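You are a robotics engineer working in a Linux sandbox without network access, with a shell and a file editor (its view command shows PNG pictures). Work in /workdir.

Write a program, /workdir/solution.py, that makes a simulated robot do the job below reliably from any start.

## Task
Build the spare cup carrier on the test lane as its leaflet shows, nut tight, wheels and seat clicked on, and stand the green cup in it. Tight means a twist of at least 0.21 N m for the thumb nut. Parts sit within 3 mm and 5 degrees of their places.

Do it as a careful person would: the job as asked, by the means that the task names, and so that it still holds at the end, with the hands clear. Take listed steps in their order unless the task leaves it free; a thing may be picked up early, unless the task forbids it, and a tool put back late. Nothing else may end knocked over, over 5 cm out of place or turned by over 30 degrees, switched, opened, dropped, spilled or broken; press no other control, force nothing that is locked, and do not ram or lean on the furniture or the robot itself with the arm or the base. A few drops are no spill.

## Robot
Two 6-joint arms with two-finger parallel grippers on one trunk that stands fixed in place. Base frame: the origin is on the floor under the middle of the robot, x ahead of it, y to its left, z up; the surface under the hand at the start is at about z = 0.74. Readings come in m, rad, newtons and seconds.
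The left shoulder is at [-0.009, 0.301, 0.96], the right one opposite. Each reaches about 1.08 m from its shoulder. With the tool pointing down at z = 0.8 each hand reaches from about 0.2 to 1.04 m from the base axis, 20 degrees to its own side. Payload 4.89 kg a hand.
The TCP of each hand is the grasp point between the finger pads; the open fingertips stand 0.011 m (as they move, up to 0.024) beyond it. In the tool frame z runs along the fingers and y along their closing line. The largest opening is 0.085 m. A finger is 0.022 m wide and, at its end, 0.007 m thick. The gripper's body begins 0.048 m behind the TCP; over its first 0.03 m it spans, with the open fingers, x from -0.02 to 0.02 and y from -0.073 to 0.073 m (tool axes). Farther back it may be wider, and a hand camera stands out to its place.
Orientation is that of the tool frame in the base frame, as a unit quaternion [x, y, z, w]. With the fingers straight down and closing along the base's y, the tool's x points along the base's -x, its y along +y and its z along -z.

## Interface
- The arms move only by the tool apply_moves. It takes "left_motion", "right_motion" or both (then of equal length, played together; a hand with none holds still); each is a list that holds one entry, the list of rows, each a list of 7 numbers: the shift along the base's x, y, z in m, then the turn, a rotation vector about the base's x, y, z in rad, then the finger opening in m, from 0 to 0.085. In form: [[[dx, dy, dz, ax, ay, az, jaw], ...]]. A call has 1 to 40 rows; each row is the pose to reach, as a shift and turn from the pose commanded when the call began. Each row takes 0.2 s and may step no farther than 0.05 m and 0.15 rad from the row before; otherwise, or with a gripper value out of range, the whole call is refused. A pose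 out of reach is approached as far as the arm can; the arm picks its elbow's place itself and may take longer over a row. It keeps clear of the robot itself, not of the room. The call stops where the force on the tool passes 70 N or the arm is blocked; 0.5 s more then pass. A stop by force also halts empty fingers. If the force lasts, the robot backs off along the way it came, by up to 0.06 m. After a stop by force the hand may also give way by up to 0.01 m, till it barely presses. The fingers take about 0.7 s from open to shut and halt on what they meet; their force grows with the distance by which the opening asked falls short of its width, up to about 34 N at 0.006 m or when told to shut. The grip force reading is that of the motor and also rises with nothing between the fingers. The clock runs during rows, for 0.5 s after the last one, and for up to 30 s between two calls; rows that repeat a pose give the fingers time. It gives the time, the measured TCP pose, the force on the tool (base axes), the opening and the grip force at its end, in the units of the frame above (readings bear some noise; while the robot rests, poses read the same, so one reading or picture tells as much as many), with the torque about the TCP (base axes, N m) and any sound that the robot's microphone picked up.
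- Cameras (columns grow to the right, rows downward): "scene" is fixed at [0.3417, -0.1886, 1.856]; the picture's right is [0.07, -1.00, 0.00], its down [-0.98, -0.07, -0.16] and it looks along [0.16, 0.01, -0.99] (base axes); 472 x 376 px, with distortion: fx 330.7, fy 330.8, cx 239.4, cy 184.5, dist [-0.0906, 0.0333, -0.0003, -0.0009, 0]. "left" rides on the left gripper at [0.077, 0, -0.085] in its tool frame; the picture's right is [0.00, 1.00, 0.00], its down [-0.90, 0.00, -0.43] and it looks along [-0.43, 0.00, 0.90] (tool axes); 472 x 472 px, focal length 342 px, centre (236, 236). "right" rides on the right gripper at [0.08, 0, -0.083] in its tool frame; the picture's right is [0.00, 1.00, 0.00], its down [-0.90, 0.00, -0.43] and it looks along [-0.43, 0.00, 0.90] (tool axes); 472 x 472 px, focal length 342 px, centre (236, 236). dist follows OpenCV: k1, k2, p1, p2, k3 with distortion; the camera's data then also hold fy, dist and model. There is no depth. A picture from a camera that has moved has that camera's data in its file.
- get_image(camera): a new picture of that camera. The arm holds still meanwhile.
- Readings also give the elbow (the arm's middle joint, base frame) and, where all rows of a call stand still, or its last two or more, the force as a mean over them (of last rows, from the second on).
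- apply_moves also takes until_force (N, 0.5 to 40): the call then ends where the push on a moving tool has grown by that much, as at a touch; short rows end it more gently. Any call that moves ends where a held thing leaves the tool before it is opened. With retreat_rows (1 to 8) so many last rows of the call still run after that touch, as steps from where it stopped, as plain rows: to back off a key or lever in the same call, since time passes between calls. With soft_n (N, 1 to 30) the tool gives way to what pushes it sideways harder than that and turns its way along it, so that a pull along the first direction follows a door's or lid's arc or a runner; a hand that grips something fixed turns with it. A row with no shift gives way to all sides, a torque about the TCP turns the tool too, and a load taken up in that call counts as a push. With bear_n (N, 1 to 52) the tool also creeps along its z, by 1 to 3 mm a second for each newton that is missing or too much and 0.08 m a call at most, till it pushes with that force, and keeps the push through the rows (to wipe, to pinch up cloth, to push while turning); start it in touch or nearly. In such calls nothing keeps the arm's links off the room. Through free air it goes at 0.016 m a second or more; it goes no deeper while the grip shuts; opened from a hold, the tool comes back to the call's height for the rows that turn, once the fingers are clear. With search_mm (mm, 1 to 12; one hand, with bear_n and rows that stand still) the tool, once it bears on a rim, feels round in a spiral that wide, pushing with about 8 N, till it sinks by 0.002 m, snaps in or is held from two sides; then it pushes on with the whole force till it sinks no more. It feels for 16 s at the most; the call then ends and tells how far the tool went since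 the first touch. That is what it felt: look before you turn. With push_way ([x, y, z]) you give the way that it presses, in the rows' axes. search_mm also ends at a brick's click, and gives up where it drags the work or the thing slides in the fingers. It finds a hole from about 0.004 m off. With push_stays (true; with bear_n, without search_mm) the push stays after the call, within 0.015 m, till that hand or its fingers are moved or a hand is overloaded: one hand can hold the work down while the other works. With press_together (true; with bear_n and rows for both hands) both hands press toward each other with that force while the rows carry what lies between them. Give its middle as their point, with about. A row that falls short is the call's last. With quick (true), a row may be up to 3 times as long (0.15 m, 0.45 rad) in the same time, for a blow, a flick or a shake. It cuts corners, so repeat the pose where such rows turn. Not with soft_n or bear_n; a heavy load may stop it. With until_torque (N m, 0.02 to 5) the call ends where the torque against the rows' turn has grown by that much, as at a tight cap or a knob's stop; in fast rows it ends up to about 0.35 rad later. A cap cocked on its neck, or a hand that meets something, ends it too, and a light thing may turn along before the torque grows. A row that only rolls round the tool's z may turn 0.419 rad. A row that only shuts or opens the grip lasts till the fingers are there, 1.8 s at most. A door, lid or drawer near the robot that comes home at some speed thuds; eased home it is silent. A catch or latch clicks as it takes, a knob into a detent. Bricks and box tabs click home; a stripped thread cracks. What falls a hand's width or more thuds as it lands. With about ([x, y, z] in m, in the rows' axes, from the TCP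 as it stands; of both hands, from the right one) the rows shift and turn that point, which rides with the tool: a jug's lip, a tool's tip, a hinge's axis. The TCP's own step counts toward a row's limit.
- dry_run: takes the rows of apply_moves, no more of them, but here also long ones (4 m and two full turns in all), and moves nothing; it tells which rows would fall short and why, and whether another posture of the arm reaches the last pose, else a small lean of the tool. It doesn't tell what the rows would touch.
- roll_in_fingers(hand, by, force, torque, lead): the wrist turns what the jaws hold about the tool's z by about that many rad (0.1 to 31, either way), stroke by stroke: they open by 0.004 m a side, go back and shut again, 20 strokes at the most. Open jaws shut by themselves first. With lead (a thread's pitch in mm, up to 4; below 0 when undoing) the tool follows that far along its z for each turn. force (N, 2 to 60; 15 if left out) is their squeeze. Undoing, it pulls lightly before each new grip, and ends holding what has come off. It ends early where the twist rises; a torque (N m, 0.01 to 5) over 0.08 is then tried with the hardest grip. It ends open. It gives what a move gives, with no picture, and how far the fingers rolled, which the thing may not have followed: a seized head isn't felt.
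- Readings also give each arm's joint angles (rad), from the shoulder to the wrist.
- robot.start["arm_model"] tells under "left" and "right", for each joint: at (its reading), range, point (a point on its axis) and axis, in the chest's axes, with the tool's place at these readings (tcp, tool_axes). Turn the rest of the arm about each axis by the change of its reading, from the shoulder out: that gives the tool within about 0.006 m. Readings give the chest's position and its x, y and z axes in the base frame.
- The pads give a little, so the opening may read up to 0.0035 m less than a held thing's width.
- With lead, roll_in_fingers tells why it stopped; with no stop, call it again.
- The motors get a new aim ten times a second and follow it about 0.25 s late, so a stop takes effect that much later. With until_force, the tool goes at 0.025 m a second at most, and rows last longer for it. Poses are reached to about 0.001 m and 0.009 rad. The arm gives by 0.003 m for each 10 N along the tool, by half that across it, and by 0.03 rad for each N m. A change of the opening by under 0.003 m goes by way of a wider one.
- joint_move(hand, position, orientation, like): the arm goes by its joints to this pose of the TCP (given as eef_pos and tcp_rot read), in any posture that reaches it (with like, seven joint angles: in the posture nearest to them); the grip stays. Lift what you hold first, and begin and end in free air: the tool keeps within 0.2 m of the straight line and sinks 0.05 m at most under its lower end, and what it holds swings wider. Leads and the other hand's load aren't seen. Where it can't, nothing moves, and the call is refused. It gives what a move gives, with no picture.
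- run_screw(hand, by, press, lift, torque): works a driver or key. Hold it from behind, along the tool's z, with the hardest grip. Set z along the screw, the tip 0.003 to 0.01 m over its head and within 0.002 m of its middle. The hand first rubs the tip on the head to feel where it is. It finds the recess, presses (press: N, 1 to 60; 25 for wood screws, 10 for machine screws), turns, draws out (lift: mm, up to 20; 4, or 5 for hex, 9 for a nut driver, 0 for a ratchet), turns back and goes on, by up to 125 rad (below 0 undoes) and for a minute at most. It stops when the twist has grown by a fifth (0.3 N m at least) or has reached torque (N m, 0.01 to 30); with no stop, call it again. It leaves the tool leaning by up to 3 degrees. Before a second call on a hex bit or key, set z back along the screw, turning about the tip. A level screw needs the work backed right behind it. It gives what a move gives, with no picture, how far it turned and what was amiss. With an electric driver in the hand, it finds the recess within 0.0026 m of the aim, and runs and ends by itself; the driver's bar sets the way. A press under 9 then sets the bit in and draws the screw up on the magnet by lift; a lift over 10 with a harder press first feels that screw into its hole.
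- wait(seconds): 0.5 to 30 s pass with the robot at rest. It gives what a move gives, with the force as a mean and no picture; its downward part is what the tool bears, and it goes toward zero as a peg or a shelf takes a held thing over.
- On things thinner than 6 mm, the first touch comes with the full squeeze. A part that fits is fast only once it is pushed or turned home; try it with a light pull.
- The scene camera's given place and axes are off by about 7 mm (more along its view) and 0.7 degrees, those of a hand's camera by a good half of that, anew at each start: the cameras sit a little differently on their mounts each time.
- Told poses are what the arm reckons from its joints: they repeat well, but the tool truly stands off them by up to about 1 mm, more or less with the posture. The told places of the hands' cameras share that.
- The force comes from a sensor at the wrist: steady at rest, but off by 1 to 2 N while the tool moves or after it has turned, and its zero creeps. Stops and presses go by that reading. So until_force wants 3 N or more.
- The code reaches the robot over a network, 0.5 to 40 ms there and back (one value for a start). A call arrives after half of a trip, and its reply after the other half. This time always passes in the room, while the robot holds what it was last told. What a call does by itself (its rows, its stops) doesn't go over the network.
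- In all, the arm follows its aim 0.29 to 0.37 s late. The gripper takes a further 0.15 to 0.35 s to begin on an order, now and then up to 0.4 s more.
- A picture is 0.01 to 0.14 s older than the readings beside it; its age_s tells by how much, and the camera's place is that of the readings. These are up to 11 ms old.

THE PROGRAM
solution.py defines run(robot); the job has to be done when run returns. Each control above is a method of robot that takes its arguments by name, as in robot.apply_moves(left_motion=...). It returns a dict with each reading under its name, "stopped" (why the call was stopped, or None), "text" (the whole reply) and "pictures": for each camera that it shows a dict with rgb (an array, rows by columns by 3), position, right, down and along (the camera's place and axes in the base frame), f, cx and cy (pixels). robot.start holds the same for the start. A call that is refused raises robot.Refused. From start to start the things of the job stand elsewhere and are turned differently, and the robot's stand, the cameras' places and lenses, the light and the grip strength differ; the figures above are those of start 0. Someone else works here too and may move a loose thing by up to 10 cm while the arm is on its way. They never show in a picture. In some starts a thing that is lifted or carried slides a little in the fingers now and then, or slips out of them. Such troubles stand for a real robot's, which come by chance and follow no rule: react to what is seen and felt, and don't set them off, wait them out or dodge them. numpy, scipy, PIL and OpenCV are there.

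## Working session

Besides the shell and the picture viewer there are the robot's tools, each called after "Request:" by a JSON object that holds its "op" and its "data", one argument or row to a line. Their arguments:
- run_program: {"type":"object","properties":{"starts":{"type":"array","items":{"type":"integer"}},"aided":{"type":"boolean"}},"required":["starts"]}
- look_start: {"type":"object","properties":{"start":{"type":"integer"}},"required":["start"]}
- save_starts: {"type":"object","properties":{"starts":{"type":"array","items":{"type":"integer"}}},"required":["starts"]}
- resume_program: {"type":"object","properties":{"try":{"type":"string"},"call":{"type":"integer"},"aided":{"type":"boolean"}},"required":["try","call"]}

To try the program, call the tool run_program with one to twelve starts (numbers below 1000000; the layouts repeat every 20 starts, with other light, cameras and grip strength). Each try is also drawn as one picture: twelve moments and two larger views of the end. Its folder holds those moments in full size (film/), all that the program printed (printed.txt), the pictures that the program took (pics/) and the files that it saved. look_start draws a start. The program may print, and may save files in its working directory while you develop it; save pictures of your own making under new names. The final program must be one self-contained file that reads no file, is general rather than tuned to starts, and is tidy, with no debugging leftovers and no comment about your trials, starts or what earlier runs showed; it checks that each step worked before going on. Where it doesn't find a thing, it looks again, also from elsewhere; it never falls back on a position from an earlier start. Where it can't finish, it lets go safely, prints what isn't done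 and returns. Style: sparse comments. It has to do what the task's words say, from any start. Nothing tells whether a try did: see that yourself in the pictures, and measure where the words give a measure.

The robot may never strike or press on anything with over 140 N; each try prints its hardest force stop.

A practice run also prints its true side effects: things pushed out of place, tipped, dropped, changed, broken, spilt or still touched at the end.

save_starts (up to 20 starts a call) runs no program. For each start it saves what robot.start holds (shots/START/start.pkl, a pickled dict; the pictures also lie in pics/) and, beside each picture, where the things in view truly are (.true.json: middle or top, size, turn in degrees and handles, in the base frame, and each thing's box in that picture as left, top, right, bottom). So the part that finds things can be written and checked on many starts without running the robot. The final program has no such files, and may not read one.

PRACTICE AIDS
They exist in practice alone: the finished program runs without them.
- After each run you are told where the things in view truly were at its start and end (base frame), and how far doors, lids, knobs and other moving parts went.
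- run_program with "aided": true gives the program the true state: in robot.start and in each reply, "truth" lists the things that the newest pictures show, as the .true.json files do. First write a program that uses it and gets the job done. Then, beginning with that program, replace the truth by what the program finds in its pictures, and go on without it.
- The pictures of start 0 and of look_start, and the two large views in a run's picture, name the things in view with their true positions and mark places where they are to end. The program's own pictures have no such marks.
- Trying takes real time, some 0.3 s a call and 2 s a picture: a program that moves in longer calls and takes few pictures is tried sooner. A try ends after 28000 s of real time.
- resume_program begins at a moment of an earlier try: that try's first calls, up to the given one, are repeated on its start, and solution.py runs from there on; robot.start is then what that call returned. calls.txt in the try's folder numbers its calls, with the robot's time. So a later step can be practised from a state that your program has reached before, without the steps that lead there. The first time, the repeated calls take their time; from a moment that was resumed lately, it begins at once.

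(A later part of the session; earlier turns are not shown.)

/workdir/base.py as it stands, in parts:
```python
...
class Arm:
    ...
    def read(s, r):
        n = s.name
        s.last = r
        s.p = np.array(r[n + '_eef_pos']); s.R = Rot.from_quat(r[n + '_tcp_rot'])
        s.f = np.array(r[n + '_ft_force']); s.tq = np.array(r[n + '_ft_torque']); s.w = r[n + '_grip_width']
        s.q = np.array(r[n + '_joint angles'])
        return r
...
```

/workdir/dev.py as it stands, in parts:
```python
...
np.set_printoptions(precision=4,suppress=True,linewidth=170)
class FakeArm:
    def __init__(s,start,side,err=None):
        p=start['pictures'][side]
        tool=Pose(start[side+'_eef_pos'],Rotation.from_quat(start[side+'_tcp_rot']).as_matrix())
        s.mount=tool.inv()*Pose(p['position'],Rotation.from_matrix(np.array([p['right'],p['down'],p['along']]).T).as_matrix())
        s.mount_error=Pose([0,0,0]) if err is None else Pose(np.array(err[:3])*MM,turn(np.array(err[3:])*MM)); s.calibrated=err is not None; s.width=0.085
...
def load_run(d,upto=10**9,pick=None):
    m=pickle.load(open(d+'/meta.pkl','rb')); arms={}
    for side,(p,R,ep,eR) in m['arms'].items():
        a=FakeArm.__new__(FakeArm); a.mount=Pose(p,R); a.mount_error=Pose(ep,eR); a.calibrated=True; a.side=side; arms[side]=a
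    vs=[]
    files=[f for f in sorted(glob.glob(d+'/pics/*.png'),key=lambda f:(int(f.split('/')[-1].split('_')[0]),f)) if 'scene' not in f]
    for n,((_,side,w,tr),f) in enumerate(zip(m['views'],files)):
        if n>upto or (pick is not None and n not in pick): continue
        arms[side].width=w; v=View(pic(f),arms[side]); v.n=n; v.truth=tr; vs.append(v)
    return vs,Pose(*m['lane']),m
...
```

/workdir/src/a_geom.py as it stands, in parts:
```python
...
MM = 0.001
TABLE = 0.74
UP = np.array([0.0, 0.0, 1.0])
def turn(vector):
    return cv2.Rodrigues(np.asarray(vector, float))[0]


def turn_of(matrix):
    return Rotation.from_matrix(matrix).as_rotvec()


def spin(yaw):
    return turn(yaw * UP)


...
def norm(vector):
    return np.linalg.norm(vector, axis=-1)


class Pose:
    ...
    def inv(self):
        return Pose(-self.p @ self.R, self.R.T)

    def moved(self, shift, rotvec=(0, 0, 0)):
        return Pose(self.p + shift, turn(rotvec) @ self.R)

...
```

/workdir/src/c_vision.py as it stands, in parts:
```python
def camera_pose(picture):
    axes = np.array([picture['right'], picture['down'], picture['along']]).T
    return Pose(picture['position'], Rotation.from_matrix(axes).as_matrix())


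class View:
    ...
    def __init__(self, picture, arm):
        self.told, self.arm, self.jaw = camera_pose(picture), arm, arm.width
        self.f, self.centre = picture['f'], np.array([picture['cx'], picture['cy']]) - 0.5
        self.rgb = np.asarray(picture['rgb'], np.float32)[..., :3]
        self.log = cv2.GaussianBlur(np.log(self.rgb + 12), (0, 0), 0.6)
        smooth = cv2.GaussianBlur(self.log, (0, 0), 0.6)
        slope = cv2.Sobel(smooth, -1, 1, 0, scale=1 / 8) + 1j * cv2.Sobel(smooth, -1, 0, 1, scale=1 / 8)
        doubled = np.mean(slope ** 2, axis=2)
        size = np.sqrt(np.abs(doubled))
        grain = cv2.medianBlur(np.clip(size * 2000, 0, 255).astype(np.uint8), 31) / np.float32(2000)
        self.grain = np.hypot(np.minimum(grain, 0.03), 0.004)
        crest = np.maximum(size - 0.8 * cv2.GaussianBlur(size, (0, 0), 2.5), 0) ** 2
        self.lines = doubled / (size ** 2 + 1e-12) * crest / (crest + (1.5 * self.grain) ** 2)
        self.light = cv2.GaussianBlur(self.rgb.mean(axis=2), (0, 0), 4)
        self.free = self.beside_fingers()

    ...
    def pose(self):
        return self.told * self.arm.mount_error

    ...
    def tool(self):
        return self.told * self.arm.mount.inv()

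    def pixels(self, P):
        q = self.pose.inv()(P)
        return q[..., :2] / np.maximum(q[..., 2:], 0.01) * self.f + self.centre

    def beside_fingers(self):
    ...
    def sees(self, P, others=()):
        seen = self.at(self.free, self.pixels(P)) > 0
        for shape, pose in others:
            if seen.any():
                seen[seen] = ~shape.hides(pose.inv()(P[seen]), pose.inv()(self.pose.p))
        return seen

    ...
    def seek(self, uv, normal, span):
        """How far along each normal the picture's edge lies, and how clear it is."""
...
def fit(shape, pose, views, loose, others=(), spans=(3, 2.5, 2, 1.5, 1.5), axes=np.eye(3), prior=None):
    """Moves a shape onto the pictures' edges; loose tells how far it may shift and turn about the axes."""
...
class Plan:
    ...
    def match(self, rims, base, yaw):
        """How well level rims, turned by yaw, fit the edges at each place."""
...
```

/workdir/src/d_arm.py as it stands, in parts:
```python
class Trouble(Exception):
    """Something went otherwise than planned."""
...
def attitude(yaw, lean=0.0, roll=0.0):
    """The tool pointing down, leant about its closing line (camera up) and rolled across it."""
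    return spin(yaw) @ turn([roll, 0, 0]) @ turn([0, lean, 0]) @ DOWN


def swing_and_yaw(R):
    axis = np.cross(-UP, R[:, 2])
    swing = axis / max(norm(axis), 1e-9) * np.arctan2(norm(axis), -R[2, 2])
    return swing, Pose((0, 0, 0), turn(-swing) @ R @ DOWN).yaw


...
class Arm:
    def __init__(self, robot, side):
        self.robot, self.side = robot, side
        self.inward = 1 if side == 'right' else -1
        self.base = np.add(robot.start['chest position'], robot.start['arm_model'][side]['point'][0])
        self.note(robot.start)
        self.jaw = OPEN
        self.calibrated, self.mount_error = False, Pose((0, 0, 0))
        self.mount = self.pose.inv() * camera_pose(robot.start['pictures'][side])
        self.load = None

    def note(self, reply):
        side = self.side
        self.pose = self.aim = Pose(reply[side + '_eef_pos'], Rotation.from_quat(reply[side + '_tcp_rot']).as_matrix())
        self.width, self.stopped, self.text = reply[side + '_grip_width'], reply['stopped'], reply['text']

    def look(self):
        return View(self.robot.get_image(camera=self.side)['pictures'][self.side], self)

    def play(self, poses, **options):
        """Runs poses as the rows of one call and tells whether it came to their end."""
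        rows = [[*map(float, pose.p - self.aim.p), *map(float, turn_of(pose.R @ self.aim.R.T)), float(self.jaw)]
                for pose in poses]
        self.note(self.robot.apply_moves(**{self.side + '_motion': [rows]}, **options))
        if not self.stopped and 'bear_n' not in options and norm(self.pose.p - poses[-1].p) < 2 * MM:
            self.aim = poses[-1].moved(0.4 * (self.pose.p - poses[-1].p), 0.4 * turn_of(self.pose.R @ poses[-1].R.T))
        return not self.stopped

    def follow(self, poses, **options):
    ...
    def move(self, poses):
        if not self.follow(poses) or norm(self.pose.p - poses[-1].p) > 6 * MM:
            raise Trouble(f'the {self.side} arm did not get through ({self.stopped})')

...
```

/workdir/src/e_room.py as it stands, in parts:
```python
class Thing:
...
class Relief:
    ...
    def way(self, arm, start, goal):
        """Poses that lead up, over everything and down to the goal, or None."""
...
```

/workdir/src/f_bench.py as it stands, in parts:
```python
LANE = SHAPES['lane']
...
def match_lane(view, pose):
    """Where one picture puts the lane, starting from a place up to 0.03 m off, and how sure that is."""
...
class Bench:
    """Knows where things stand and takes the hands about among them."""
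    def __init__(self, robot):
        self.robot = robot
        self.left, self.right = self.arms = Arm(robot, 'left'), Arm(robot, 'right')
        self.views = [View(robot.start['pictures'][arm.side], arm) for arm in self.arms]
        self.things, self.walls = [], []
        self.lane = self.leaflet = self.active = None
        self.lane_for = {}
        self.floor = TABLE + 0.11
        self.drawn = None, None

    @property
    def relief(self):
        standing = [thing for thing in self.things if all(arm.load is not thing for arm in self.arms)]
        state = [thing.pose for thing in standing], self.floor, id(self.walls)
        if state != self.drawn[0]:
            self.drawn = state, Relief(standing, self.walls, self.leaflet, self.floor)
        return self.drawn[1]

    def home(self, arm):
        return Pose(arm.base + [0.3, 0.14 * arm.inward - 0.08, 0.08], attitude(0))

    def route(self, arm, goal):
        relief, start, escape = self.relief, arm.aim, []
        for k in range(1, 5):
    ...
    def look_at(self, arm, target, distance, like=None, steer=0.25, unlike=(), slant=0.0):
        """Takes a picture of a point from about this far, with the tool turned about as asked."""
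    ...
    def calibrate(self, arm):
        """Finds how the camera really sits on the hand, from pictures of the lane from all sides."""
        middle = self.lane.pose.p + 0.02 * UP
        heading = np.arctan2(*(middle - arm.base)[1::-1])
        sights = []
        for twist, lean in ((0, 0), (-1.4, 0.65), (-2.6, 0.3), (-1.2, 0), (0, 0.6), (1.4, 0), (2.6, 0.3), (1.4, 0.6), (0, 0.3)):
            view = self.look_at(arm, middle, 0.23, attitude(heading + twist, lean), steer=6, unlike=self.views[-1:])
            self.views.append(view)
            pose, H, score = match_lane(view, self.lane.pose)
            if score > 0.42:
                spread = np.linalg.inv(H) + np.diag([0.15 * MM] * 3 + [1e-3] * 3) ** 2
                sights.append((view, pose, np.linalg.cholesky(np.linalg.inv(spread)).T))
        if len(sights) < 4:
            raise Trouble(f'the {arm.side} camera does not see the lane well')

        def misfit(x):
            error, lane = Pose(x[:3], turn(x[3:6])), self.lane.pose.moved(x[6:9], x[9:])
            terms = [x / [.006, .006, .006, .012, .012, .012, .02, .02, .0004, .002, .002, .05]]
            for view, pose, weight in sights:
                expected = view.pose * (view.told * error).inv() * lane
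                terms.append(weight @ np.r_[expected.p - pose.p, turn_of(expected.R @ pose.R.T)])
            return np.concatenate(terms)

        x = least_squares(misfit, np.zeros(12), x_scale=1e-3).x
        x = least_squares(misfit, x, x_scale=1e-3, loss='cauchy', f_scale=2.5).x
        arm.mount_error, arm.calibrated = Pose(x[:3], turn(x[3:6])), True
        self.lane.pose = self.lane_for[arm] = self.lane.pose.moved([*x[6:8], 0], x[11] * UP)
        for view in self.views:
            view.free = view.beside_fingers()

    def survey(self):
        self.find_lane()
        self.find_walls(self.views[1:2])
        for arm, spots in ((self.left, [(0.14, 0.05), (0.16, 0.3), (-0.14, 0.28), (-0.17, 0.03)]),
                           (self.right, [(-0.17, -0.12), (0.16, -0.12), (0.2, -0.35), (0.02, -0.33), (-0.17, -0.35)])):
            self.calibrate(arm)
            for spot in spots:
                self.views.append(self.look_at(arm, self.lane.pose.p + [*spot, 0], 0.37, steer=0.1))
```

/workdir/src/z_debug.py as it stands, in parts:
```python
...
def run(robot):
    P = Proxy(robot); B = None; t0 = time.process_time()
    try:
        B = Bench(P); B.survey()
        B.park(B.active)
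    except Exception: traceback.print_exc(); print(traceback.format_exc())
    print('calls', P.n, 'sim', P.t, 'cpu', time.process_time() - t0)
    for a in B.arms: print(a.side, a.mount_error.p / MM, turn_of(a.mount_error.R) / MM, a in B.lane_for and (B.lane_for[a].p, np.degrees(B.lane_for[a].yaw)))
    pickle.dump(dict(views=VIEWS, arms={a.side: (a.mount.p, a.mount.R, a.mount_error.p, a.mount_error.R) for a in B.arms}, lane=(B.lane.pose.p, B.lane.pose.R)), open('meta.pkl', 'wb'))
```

```bash
cd /workdir; cat runs/010_start11/calls.txt; cat > t6.py <<'E'
from dev import *
for d in sys.argv[1:]:
    vs,lane,m=load_run(d); print(d)
    for v in vs[2:11]+vs[15:24]:
        p,H,s=match_lane(v,lane); sw,yaw=swing_and_yaw(v.tool.R)
        print(' ',v.arm.side[0],'yaw',round(np.degrees(yaw)),'swing',np.degrees(sw[:2]).round(),'h',round(v.pose.p[2]-TABLE,2),'d',((p.p-lane.p)/MM).round(2),(turn_of(p.R@lane.R.T)/MM).round(1),round(s,2),(np.sqrt(np.diag(np.linalg.inv(H)))/MM).round(2))
E
python3 t6.py runs/010_start2 runs/010_start4
```

```text
1 8.5 s apply_moves
2 8.5 s get_image
3 13.0 s apply_moves
runs/010_start2
  l yaw -40 swing [-13. -15.] h 0.2 d [-2.35  1.11  0.01] [-2.4  1.2 -3. ] 0.61 [0.17 0.13 0.25 2.67 2.92 1.5 ]
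  l yaw -140 swing [ 24. -29.] h 0.27 d [-2.66  1.34  0.98] [-6.4 12.9 -2.6] 0.69 [0.12 0.17 0.29 3.44 4.46 1.08]
  l yaw 180 swing [ -0. -18.] h 0.25 d [-2.09  1.41 -0.26] [ 2.  -8.   0.6] 0.65 [0.09 0.16 0.2  3.15 6.23 0.79]
  l yaw -100 swing [-20.   3.] h 0.2 d [-2.26  1.43 -0.22] [-2.9  2.8  1.5] 0.66 [0.1  0.27 0.23 2.12 5.5  1.04]
  l yaw -20 swing [-21.   5.] h 0.25 d [-2.58  2.66  1.2 ] [-5.5 14.5 -0.4] 0.67 [0.14 0.11 0.31 3.11 5.27 0.93]
  l yaw 40 swing [ 13. -15.] h 0.2 d [-2.18  1.61 -0.21] [ 1.2 -0.4  3.3] 0.57 [0.19 0.13 0.27 2.6  3.04 1.56]
  l yaw 120 swing [-16.  -9.] h 0.25 d [-2.26  1.34 -0.27] [-2.8 -1.9  0.9] 0.67 [0.1  0.17 0.2  3.32 6.63 0.84]
  l yaw 37 swing [-28.   0.] h 0.27 d [-2.19  1.31 -0.27] [-1.3 -1.3  1.6] 0.67 [0.12 0.18 0.3  3.45 4.3  1.04]
  l yaw -41 swing [ 16. -16.] h 0.3 d [-2.19  1.23  0.04] [ 5.3 -7.3  3.3] 0.56 [0.3  0.21 0.47 5.22 4.06 2.75]
  r yaw 20 swing [ 0. -2.] h 0.24 d [0.58 0.07 0.96] [  0.7 -11.4   1.4] 0.56 [0.12 0.16 0.24 2.83 3.44 1.09]
  r yaw -60 swing [16.  9.] h 0.25 d [-0.11 -0.2   1.52] [-2.2  6.7  0. ] 0.64 [0.11 0.18 0.22 3.34 6.98 0.81]
  r yaw -120 swing [16. -9.] h 0.25 d [0.1  0.07 1.42] [ 1.5 -4.3 -0.9] 0.65 [0.1  0.17 0.19 3.26 6.72 0.8 ]
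  r yaw -40 swing [-1. -1.] h 0.24 d [-0.06 -0.27  1.84] [-1.  -2.9  0.7] 0.65 [0.1  0.14 0.22 2.75 3.67 0.99]
  r yaw 40 swing [ 1. -2.] h 0.24 d [ 0.38 -0.    1.34] [ 0.9 -8.8  0.9] 0.67 [0.13 0.14 0.26 2.94 4.32 1.09]
  r yaw 100 swing [2. 0.] h 0.24 d [-0.02  0.3   1.71] [ 2.  -1.9 -1. ] 0.62 [0.11 0.19 0.23 2.7  6.85 0.89]
  r yaw 180 swing [  0. -18.] h 0.25 d [0.21 0.01 1.98] [-1.3 -7.  -1.3] 0.65 [0.09 0.17 0.2  3.36 6.06 0.78]
  r yaw 100 swing [-18.  -3.] h 0.25 d [0.05 0.19 2.06] [-5.5 -8.  -0.5] 0.6 [0.1  0.16 0.21 3.41 6.87 0.87]
  r yaw 20 swing [ 1. -2.] h 0.24 d [ 1.52  1.53 -0.91] [  2.4 -35.5   1.8] 0.59 [0.15 0.22 0.29 2.95 4.15 1.16]
runs/010_start4
  l yaw -40 swing [-1. -1.] h 0.24 d [ 0.77 -2.61 -0.54] [-0.9 -6.   9.2] 0.68 [0.13 0.14 0.26 2.92 4.55 1.06]
  l yaw -120 swing [ 33. -19.] h 0.28 d [ 1.21 -2.22 -0.92] [  0.6 -11.6   8.7] 0.63 [0.13 0.18 0.3  3.64 6.44 1.03]
  l yaw 160 swing [ -6. -17.] h 0.26 d [ 0.51 -2.55 -0.69] [ 2.  -5.4  9.9] 0.67 [0.09 0.16 0.2  3.18 5.88 0.75]
  l yaw -120 swing [-2.  1.] h 0.24 d [ 1.43 -1.06  0.96] [ -2.5 -21.3   8.9] 0.61 [0.13 0.13 0.27 2.98 5.38 1.03]
  l yaw -40 swing [12. 14.] h 0.25 d [ 0.65 -2.24 -0.4 ] [ 1.5  2.2 10.8] 0.68 [0.1  0.17 0.19 3.22 6.19 0.76]
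  l yaw 40 swing [ 1. -2.] h 0.24 d [ 0.84 -2.02 -0.43] [-0.2 -0.3  8.5] 0.69 [0.13 0.14 0.28 2.9  4.65 1.  ]
  l yaw 100 swing [-18.  -3.] h 0.25 d [ 0.98 -2.27 -0.72] [ 1.5 -3.7 11.8] 0.68 [0.1  0.16 0.19 3.2  6.25 0.77]
  l yaw 40 swing [-25.  29.] h 0.28 d [ 0.75 -1.96 -1.11] [-5.1  9.9 10.2] 0.73 [0.13 0.17 0.28 3.45 4.61 1.15]
  l yaw -40 swing [12. 14.] h 0.25 d [ 0.19 -2.42 -0.48] [1.3 1.5 9.7] 0.66 [0.1  0.17 0.19 3.19 6.2  0.76]
  r yaw 20 swing [ 1. -2.] h 0.24 d [ 0.69  0.01 -0.1 ] [ 6.8 -0.5  1.5] 0.56 [0.13 0.15 0.25 2.87 3.57 1.07]
  r yaw -60 swing [33. 19.] h 0.29 d [ 0.17 -1.06  0.63] [ 4.1 -4.7 -0.4] 0.66 [0.14 0.16 0.31 3.45 6.53 0.95]
  r yaw -120 swing [16. -9.] h 0.26 d [ 0.08 -0.17 -0.51] [-1.2 -5.6 -0.4] 0.67 [0.1  0.16 0.2  3.24 6.38 0.77]
  r yaw -40 swing [-1. -2.] h 0.24 d [ 0.75 -1.08 -1.14] [  4.1 -11.5   1.7] 0.66 [0.1  0.14 0.22 2.8  3.56 0.96]
  r yaw 20 swing [-13.  36.] h 0.29 d [0.59 0.29 1.58] [  0.4 -23.3  -0.4] 0.62 [0.15 0.17 0.32 3.81 4.17 1.32]
  r yaw 100 swing [2. 0.] h 0.24 d [-0.27  0.01 -0.41] [ 7.5  5.9 -0.3] 0.62 [0.1  0.13 0.21 2.77 6.49 0.86]
  r yaw -180 swing [  0. -18.] h 0.26 d [ 0.15 -0.41 -0.69] [ 3.2 -3.3 -0.1] 0.68 [0.09 0.17 0.2  3.43 5.93 0.76]
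  r yaw 100 swing [-37.  -7.] h 0.29 d [-0.16 -1.52 -0.83] [ 3.9  2.6 -0. ] 0.63 [0.13 0.17 0.29 3.69 7.76 0.95]
  r yaw 20 swing [-6. 17.] h 0.26 d [-0.04 -0.78 -0.44] [ 7.1 -8.5 -0.7] 0.63 [0.11 0.16 0.2  3.3  6.96 0.77]
```

```bash
cd /workdir; python3 - <<'E'
s=open('src/f_bench.py').read()
a=s.index("        sights = []\n"); b=s.index("    def survey(self")
s=s[:a]+'''        views = []
        for twist, lean in ((0, 0), (-1.4, 0.65), (-2.7, 0.3), (-1.4, 0), (0, 0.6), (1.4, 0), (2.7, 0.3), (1.4, 0.6)):
            views.append(self.look_at(arm, middle, 0.23, attitude(heading + twist, lean), steer=6, unlike=views[-1:]))
        self.views += views
        self.adjust(arm, views)

    def adjust(self, arm, views):
        matches = [(view, *match_lane(view, self.lane.pose)) for view in views]
        matches = [match[:3] for match in matches if match[3] > 0.42]
        if len(matches) < 4:
            raise Trouble(f'the {arm.side} camera does not see the lane well')
        x, told = np.zeros(12), self.lane.pose

        def misfit(x):
            error, lane = Pose(x[:3], turn(x[3:6])), told.moved(x[6:9], x[9:])
            terms = [x / [.006, .006, .006, .012, .012, .012, .02, .02, .0007, .002, .002, .05]]
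            for (view, pose, _), weight in zip(matches, weights):
                expected = view.pose * (view.told * error).inv() * lane
                terms.append(weight @ np.r_[expected.p - pose.p, turn_of(expected.R @ pose.R.T)])
            return np.concatenate(terms)

        for span in (2.5, 2, 2, 1.5, 1.5, 1.5):
            slack = np.diag([0.15 * MM] * 3 + [1e-3] * 3) ** 2
            weights = [np.linalg.cholesky(np.linalg.inv(np.linalg.inv(H) + slack)).T for _, _, H in matches]
            x = least_squares(misfit, x, x_scale=1e-3, loss='soft_l1', f_scale=2.5).x
            arm.mount_error, lane = Pose(x[:3], turn(x[3:6])), told.moved(x[6:9], x[9:])
            matches = [(view, *fit(LANE, lane, [view], [1] * 6, spans=[span])) for view, _, _ in matches]
        # Both arms take the lane for their common reference.
        first = not any(other.calibrated for other in self.arms)
        self.lane.pose = Pose([*(lane if first else told).p[:2], TABLE], spin(lane.yaw))
        arm.rebase(self.lane.pose.p - lane.p)
        arm.calibrated = True
        for view in self.views:
            view.free = view.beside_fingers()

'''+s[b:]
s=s.replace("        self.lane_for = {}\n","")
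open('src/f_bench.py','w').write(s)
s=open('src/d_arm.py').read()
s=s.replace("""        self.note(robot.start)
""","""        self.offset = np.zeros(3)
        self.note(robot.start)
""").replace("""        self.pose = self.aim = Pose(reply[side + '_eef_pos'], Rotation.from_quat(reply[side + '_tcp_rot']).as_matrix())
""","""        turned = Rotation.from_quat(reply[side + '_tcp_rot']).as_matrix()
        self.pose = self.aim = Pose(reply[side + '_eef_pos'] + self.offset, turned)
""").replace("""    def look(self):""","""    def rebase(self, offset):
        self.offset, self.base = offset, self.base + offset
        self.pose = self.aim = self.aim.moved(offset)

    def look(self):""")
s=s.replace("""        if not self.stopped and 'bear_n' not in options and norm(self.pose.p - poses[-1].p) < 2 * MM:
            self.aim = poses[-1].moved(0.4 * (self.pose.p - poses[-1].p), 0.4 * turn_of(self.pose.R @ poses[-1].R.T))
""","""        if not self.stopped and 'bear_n' not in options:
            lag = self.pose.p - poses[-1].p, turn_of(self.pose.R @ poses[-1].R.T)
            share = 0.4 if norm(lag[0]) < 1.5 * MM and norm(lag[1]) < 0.02 else 0
            self.aim = poses[-1].moved(share * lag[0], share * lag[1])
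""").replace("""        if not self.follow(poses) or norm(self.pose.p - poses[-1].p) > 6 * MM:
""","""        if self.follow(poses) and norm(self.pose.p - self.aim.p) > 1.2 * MM:
            self.play([self.aim] * 3)
        if self.stopped or norm(self.pose.p - poses[-1].p) > 6 * MM:
            self.aim = self.pose
""")
open('src/d_arm.py','w').write(s)
s=open('src/c_vision.py').read()
s=s.replace("self.told, self.arm, self.jaw = camera_pose(picture), arm, arm.width","self.reported, self.arm, self.jaw = camera_pose(picture), arm, arm.width").replace("""    @property
    def pose(self):""","""    @property
    def told(self):
        return Pose(self.reported.p + self.arm.offset, self.reported.R)

    @property
    def pose(self):""")
open('src/c_vision.py','w').write(s)
s=open('dev.py').read()
s=s.replace("class FakeArm:\n","class FakeArm:\n    offset=np.zeros(3)\n    def rebase(s,o): s.offset=o\n").replace("for side,(p,R,ep,eR) in m['arms'].items():","for side,(p,R,ep,eR,*o) in m['arms'].items():").replace("a.side=side; arms","a.side=side; a.offset=o[0] if o else np.zeros(3); arms")
s+='''
def rebench(d,upto=10**9):
    vs,lane,m=load_run(d,upto); B=Bench.__new__(Bench); B.views=vs; B.left,B.right=B.arms=(vs[0].arm,vs[1].arm)
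    B.lane=Thing('lane',lane); B.lane.fixed=True; B.things=[B.lane]; B.walls=[]; B.leaflet=None
    return B,m
def recal(B):
    for a in B.arms: a.calibrated=False; a.mount_error=Pose([0,0,0]); a.offset=np.zeros(3)
    for a in B.arms: B.adjust(a,[v for v in B.views[2:] if v.arm is a][:8])
'''
open('dev.py','w').write(s)
s=open('src/z_debug.py').read()
s=s.replace("a in B.lane_for and (B.lane_for[a].p, np.degrees(B.lane_for[a].yaw)))","a.offset / MM)").replace("a.mount_error.p, a.mount_error.R)","a.mount_error.p, a.mount_error.R, a.offset)").replace("traceback.print_exc(); ","")
open('src/z_debug.py','w').write(s)
E
cat > t7.py <<'E'
from dev import *
import collections
acc=collections.defaultdict(list); out={}
for d in ['runs/010_start%d'%i for i in (2,4,6,9,15)]+['runs/009_start0']:
    B,m=rebench(d); recal(B); lane=B.lane.pose
    print(d,lane.p,[( (a.mount_error.p/MM).round(1),(turn_of(a.mount_error.R)/MM).round(1),(a.offset/MM).round(1)) for a in B.arms])
    m['arms']={a.side:(a.mount.p,a.mount.R,a.mount_error.p,a.mount_error.R,a.offset) for a in B.arms}; m['lane']=(lane.p,lane.R); pickle.dump(m,open(d+'/meta.pkl','wb'))
    for v in B.views[2:10]+B.views[15:23]:
        ps,_=fit(LANE,lane,[v],[.0003,.0003,.0002,.001,.001,.005],spans=(2,1.5))
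        for k,(P0,T0) in enumerate(LANE.rims):
            P=ps(P0); T=T0@ps.R.T; ok=v.sees(P,[(LANE,ps)])
            if ok.sum()<2: continue
            P=P[ok];T=T[ok]; uv=v.pixels(P); way=v.pixels(P+1e-4*T)-uv; n=way[:,::-1]*[-1,1]/norm(way)[:,None]
            sh,w=v.seek(uv,n,2.5); N=np.cross(T,UP)
            J=np.c_[((v.pixels(P+1e-3*N)-uv)*n).sum(1),((v.pixels(P+1e-3*UP)-uv)*n).sum(1)]
            acc[k].append(np.c_[J,sh,w])
for k,a in sorted(acc.items()):
    a=np.vstack(a); P0,T0=LANE.rims[k]; w=a[:,3].copy(); x=np.zeros(2)
    for it in range(8):
        ww=w/(1+((a[:,2]-a[:,:2]@x)/0.6)**2); x=np.linalg.solve(a[:,:2].T@(a[:,:2]*ww[:,None])+np.eye(2)*.5,a[:,:2].T@(ww*a[:,2]))
    c=P0.mean(0)/MM
    if c[0]>-1 and c[1]>-1: print(k,c.round(1),'n',np.cross(T0[0],UP)[:2].round(1),len(a),'w',w.mean().round(2),'d',x.round(2),'mad',np.median(np.abs(a[:,2]-a[:,:2]@x)).round(2))
E
python3 t7.py
```

```text
runs/010_start2 [ 0.8316 -0.0899  0.74  ] [(array([ 3.7, -0.3, -0.5]), array([-5.3,  6.7, -4.4]), array([ 0. ,  0. , -0.1])), (array([-2.9, -1.1, -3.1]), array([-4.9, -0.5, -2.7]), array([-2.3,  1.3, -1.4]))]
runs/010_start4 [ 0.5826 -0.1396  0.74  ] [(array([ 0.5, -3.1, -5. ]), array([ 5.5, -1.8, -1.4]), array([0. , 0. , 0.5])), (array([ -2.5,  -2.5, -12.5]), array([  1.9,  -3. , -10.6]), array([ 0.8, -1.7, -0.8]))]
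runs/010_start6 [ 0.5818 -0.0895  0.74  ] [(array([ 2.4, -0. ,  4.9]), array([ 0.9, -5.7, -3.6]), array([0. , 0. , 0.7])), (array([-0. ,  2.4,  2.4]), array([-5.1,  0.7, -1.8]), array([ 0.7,  1.1, -1.8]))]
runs/010_start9 [ 0.6816 -0.1896  0.74  ] [(array([-0.9,  1.9, -0.8]), array([ 3.9, -2.7, -4.5]), array([0. , 0. , 0.1])), (array([ 0.1,  2.2, -1.2]), array([ 4.4, -5.3, -7.4]), array([ 0.1,  0. , -0.1]))]
runs/010_start15 [ 0.6319 -0.0903  0.74  ] [(array([-1.9,  0.2,  1.1]), array([-1. , -2.3,  1.5]), array([0. , 0. , 0.1])), (array([ 0.3, -2. , -3.8]), array([ 5.7,  5.4, -0.5]), array([ 1.2, -0.9, -0.9]))]
runs/009_start0 [ 0.5827 -0.0892  0.74  ] [(array([-2.3,  0.4, -7. ]), array([-0.6,  4.6,  4.6]), array([0. , 0. , 0.1])), (array([-1.4,  9.8,  5. ]), array([ 4.8, -0.1, -5.4]), array([ 0.5,  1.3, -1.2]))]
2 [-0. 67. 14.] n [ 0. -1.] 832 w 0.86 d [ 0.   -1.36] mad 0.31
3 [112.5   0.   14. ] n [1. 0.] 3089 w 0.78 d [0.01 0.97] mad 0.68
6 [-0. 67.  0.] n [ 0. -1.] 745 w 0.84 d [-0.08  0.15] mad 0.5
7 [112.5   0.    0. ] n [1. 0.] 90 w 0.83 d [0.06 0.27] mad 0.33
16 [-0.  35.  23.7] n [ 0. -1.] 4302 w 0.96 d [ 0.07 -0.27] mad 0.18
18 [-0.  45.  23.7] n [ 0. -1.] 4295 w 0.95 d [-0.05 -0.15] mad 0.16
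19 [112.5  40.   23.7] n [1. 0.] 267 w 0.93 d [-0.18 -0.74] mad 0.18
20 [-0. 35. 14.] n [ 0. -1.] 2598 w 0.88 d [-0.12  0.23] mad 0.43
22 [-0. 45. 14.] n [ 0. -1.] 1700 w 0.89 d [0.43 0.13] mad 0.49
23 [112.5  40.   14. ] n [1. 0.] 6 w 0.88 d [-0.32  0.06] mad 0.28
32 [-0. 63. 35.] n [ 0. -1.] 4138 w 0.95 d [0.07 0.02] mad 0.27
34 [-0. 67. 35.] n [ 0. -1.] 4100 w 0.89 d [-0.06  0.02] mad 0.29
35 [112.5  65.   35. ] n [1. 0.] 154 w 0.81 d [-0.39 -0.18] mad 0.4
36 [-0. 63. 14.] n [ 0. -1.] 3457 w 0.67 d [-0.07 -0.23] mad 0.34
38 [-0. 67. 14.] n [ 0. -1.] 832 w 0.86 d [ 0.   -1.36] mad 0.31
39 [112.5  65.   14. ] n [1. 0.] 4 w 0.92 d [-0.85  0.04] mad 1.53
42 [ 0.  16.  14.4] n [ 0. -1.] 4314 w 0.85 d [-0.14  0.05] mad 0.12
43 [112.3  -0.   14.4] n [1. 0.] 1034 w 0.89 d [ 0.14 -0.49] mad 0.16
46 [14.  0. 20.] n [1.  0.2] 1728 w 0.9 d [-0.55  0.39] mad 0.48
47 [14.   0.  14.4] n [1.  0.2] 1105 w 0.92 d [-0.32 -0.88] mad 0.39
57 [112.5   0.    4. ] n [1. 0.] 16 w 0.89 d [-0.02  0.09] mad 0.14
58 [121.7  11.    4. ] n [ 0. -1.] 430 w 0.77 d [-0.42 -0.77] mad 0.46
59 [130.9   0.    4. ] n [1. 0.] 687 w 0.26 d [ 0.19 -0.  ] mad 0.76
61 [112.5   0.    0. ] n [1. 0.] 16 w 0.89 d [-0.08  0.12] mad 0.23
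62 [121.7  11.    0. ] n [ 0. -1.] 266 w 0.77 d [-0.33  0.93] mad 0.36
63 [130.9   0.    0. ] n [1. 0.] 8 w 0.33 d [0.3  0.01] mad 0.72
```

```bash
cd /workdir && ls && wc -l src/*.py && cat build.sh && cat src/a_geom.py src/b_parts.py
```

```text
__pycache__
ba0.py
base.py
build.sh
camlib.py
dev.py
ex1.py
ex2.py
ex3.py
lanes.pkl
m1.png
m2.png
meas.npy
meas.py
mont.py
pics
room.py
runs
shots
solution.py
src
start0
t1.py
t2.py
t3.py
t4.py
t5.py
t6.py
t7.py
tab.py
tri.py
  180 src/a_geom.py
   45 src/b_parts.py
  182 src/c_vision.py
  146 src/d_arm.py
  108 src/e_room.py
  187 src/f_bench.py
   31 src/z_debug.py
  879 total
#!/bin/bash
# ./build.sh [final]
cd /workdir
if [ "$1" = final ]; then cat src/[a-y]_*.py > solution.py; else cat src/[a-z]_*.py > solution.py; fi
python3 -m py_compile solution.py && wc -l solution.py
"""Builds the spare cup carrier on the test lane and stands the green cup in it."""
import functools
import itertools

import cv2
import numpy as np
from scipy import ndimage
from scipy.optimize import least_squares
from scipy.spatial.transform import Rotation

MM = 0.001
TABLE = 0.74
UP = np.array([0.0, 0.0, 1.0])


def turn(vector):
    return cv2.Rodrigues(np.asarray(vector, float))[0]


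def turn_of(matrix):
    return Rotation.from_matrix(matrix).as_rotvec()


def spin(yaw):
    return turn(yaw * UP)


def wrap(angle, period=2 * np.pi):
    return (angle + period / 2) % period - period / 2


def norm(vector):
    return np.linalg.norm(vector, axis=-1)


class Pose:
    def __init__(self, p, R=None):
        self.p = np.array(p, float)
        self.R = np.eye(3) if R is None else R

    def __mul__(self, other):
        return Pose(self(other.p), self.R @ other.R)

    def __call__(self, points):
        return np.asarray(points) @ self.R.T + self.p

    def inv(self):
        return Pose(-self.p @ self.R, self.R.T)

    def moved(self, shift, rotvec=(0, 0, 0)):
        return Pose(self.p + shift, turn(rotvec) @ self.R)

    @property
    def yaw(self):
        return np.arctan2(self.R[1, 0], self.R[0, 0])

    @property
    def tilt(self):
        return np.arccos(np.clip(self.R[2, 2], -1, 1))


def circle(centre, radius, z):
    count = int(np.clip(radius / MM * 2.9, 18, 110))
    a = (np.arange(count) + 0.5) * 2 * np.pi / count
    c, s, o = np.cos(a), np.sin(a), np.zeros(count)
    return np.c_[centre[0] + radius * c, centre[1] + radius * s, z + o], np.c_[-s, c, o]


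def segment(a, b):
    a, b = np.array(a, float), np.array(b, float)
    count = int(np.clip(norm(b - a) / MM * 0.37, 2, 45))
    k = (np.arange(count)[:, None] + 0.5) / count
    return a + k * (b - a), np.tile((b - a) / norm(b - a), (count, 1))


class Tube:
    """An upright cylinder or cone with a bore, given in mm."""

    def __init__(self, r, z0, z1, at=(0, 0), bore=0, foot=None, holes=()):
        self.r, self.z0, self.z1, self.bore = r * MM, z0 * MM, z1 * MM, bore * MM
        self.foot = self.r if foot is None else foot * MM
        self.at = np.array(at) * MM
        self.holes = np.reshape(holes, (-1, 3)) * MM

    def gap(self, P):
        """Roughly the distance of points from the solid, below zero inside it."""
        z = P[..., 2]
        taper = (self.r - self.foot) * np.clip((self.z1 - z) / (self.z1 - self.z0), 0, 1)
        d = np.hypot(P[..., 0] - self.at[0], P[..., 1] - self.at[1]) + taper
        side = np.maximum(d - self.r, self.bore - d) if self.bore else d - self.r
        return pierced(self, P, side)

    def outlines(self):
        rims = [circle(self.at, self.r, self.z1), circle(self.at, self.foot, self.z0)]
        if self.bore:
            rims += [circle(self.at, self.bore, self.z1),
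                     circle(self.at, self.bore - self.r + self.foot, self.z0)]
        return rims + [circle(h[:2], h[2], self.z1) for h in self.holes]

    def flanks(self, eye):
        away = eye[:2] - self.at
        slope = (self.r - self.foot) / (self.z1 - self.z0)
        level = self.foot + slope * (eye[2] - self.z0)
        if norm(away) < 1.3 * level or self.z1 - self.z0 < 7 * MM:
            return []
        lines = []
        for side in (-1, 1):
            a = np.arctan2(away[1], away[0]) + side * np.arccos(level / norm(away))
            out = np.array([np.cos(a), np.sin(a)])
            lines.append(segment([*(self.at + self.foot * out), self.z0], [*(self.at + self.r * out), self.z1]))
        return lines


class Slab:
    """An upright box given by its half sides, in mm."""

    def __init__(self, hx, hy, z0, z1, at=(0, 0), corner=0, holes=()):
        self.half, self.z0, self.z1 = np.array([hx, hy]) * MM, z0 * MM, z1 * MM
        self.at, self.corner = np.array(at) * MM, corner * MM
        self.holes = np.reshape(holes, (-1, 3)) * MM

    def gap(self, P):
        x = np.abs(P[..., 0] - self.at[0]) - self.half[0] + self.corner
        y = np.abs(P[..., 1] - self.at[1]) - self.half[1] + self.corner
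        side = np.hypot(np.maximum(x, 0), np.maximum(y, 0)) + np.minimum(np.maximum(x, y), 0)
        return pierced(self, P, side - self.corner)

    def outlines(self):
        (x, y), (hx, hy), c = self.at, self.half, self.corner
        lines = [circle(h[:2], h[2], self.z1) for h in self.holes]
        for z in (self.z1, self.z0) if self.z1 - self.z0 > 2 * MM else (self.z1,):
            for s in (-1, 1):
                lines.append(segment([x - hx + c, y + s * hy, z], [x + hx - c, y + s * hy, z]))
                lines.append(segment([x + s * hx, y - hy + c, z], [x + s * hx, y + hy - c, z]))
        return lines

    def flanks(self, eye):
        return []


def pierced(solid, P, side):
    for x, y, r in solid.holes:
        side = np.maximum(side, r - np.hypot(P[..., 0] - x, P[..., 1] - y))
    return np.maximum(side, np.maximum(solid.z0 - P[..., 2], P[..., 2] - solid.z1))


class Shape:
    def __init__(self, *solids):
        self.solids = solids
        self.rims = [line for s in solids for line in s.outlines()]
        points = np.vstack([p for p, _ in self.rims])
        self.low, self.high = points[:, 2].min(), points[:, 2].max()
        self.tops = [(P, along) for s in solids for P, along in s.outlines()
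                     if P[0, 2] == s.z1 and (self.gap(P + 1.5 * MM * UP) > 0.5 * MM).mean() > 0.5]
        self.reach = norm(points[:, :2]).max()

    def gap(self, P):
        return np.min([s.gap(P) for s in self.solids], axis=0)

    def hides(self, P, eye):
        """Which points this shape hides from the eye, all in its own frame."""
        ray = eye - P
        ray /= norm(ray)[:, None]
        middle = (self.high + self.low) / 2 * UP
        ball = np.hypot(self.reach, (self.high - self.low) / 2)
        along = np.sum((middle - P) * ray, axis=1)
        chord = np.sqrt(np.maximum(ball ** 2 - norm(middle - P) ** 2 + along ** 2, 0))
        first, last = np.maximum(along - chord, 0), along + chord
        rise = np.where(np.abs(ray[:, 2]) < 1e-6, 1e-6, ray[:, 2])
        ends = np.sort(np.c_[self.low - P[:, 2], self.high - P[:, 2]] / rise[:, None], axis=1)
        first, last = np.maximum(first, ends[:, 0]), np.minimum(last, ends[:, 1])
        hidden = last > first
        if hidden.any():
            t = first[hidden, None] + (last - first)[hidden, None] * np.linspace(0.02, 0.98, 28)
            hidden[hidden] = (self.gap(P[hidden, None] + t[..., None] * ray[hidden, None]) < -0.2 * MM).any(axis=1)
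        return hidden

    def edges(self, eye):
        lines = self.rims + [line for s in self.solids for line in s.flanks(eye)]
        return np.vstack([p for p, _ in lines]), np.vstack([t for _, t in lines])


SIDES = (-1, 1)
CORNERS = [(60 * a, 50 * b) for a in SIDES for b in SIDES]
SHAPES = {
    'lane': Shape(Slab(112.5, 67, 0, 14),
                  *[Slab(112.5, 5, 14, 23.7, (0, 40 * s)) for s in SIDES],
                  *[Slab(112.5, 2, 14, 35, (0, 65 * s)) for s in SIDES],
                  Slab(112.3, 16, 13, 14.4),
                  *[Tube(2.8, 14.4, 20, (14 * s, 0)) for s in SIDES],
                  *[Slab(9.2, 11, 0, 4, (121.7 * s, 0)) for s in SIDES]),
    'clamp': Shape(Slab(45, 13, 0, 9.4, corner=4, holes=[(14 * s, 0, 3.9) for s in SIDES]),
                   *[Tube(4.9, 9.4, 42, (33 * s, 0)) for s in SIDES]),
    'sled': Shape(Slab(69.5, 59.5, 0, 6.4, corner=9, holes=[(33 * s, 0, 5.7) for s in SIDES]),
                  Tube(44.2, 6.4, 8, bore=42.6), Tube(8, 6.4, 27), Tube(3.6, 27, 41),
                  *[Tube(2.9, 6.4, 19, at) for at in CORNERS]),
    'wheel': Shape(Tube(10.7, 0, 14, bore=3.8)),
    'seal': Shape(Tube(56.9, 0, 5, bore=45)),
    'drum': Shape(Tube(60.8, 0, 38, bore=56.7),
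                  Tube(56.7, 0, 4, bore=8.5, holes=[(33 * s, 0, 5.7) for s in SIDES]),
                  Tube(12.5, 4, 17, bore=8.5), *[Tube(10.3, 4, 9, (0, 38.6 * s), bore=8.4) for s in SIDES]),
    'nut': Shape(Tube(13.5, 0, 14, bore=4.8)),
    'weight': Shape(Tube(12.1, 0, 22, bore=6.2)),
    'slug': Shape(Tube(6.9, 0, 26)),
    'seat': Shape(Tube(56, 0, 5), Tube(60.8, 5, 7.5), Tube(46.4, 7.5, 28, bore=35.5)),
    'cup': Shape(Tube(44.2, 103, 106, bore=42), Tube(42.7, 0, 103, bore=42, foot=29.6)),
    'leaflet': Shape(Slab(148, 210, -1, 0, (148, 0))),
}


def fingertip(jaw):
    """How far the fingertips stand beyond the TCP."""
    return np.sqrt((57.15 * MM) ** 2 - (jaw / 2 - 5.5 * MM) ** 2) - 32.85 * MM


def finger_sections(jaw, side):
    """Cross-sections of one finger and its links from the tip back, as corners in the tool frame."""
    tip, face = fingertip(jaw) / MM, jaw / 2 / MM
    inward = face - 6
    cuts = [(tip, 11, face, face + 7.5), (tip - 12, 11, face, face + 11), (tip - 37, 11, face, face + 14),
            (tip - 39, 14, face, face + 15), (tip - 45, 14, face, face + 28),
            (tip - 53, 14, face - 0.15 * inward, face + 33), (tip - 60, 19.5, face - 0.3 * inward, min(face + 40, 73)),
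            (-78, 20, 6, 73)]
    return np.array([[(x, side * a, z), (x, side * b, z), (-x, side * b, z), (-x, side * a, z)]
                     for z, x, a, b in cuts]) * MM
```

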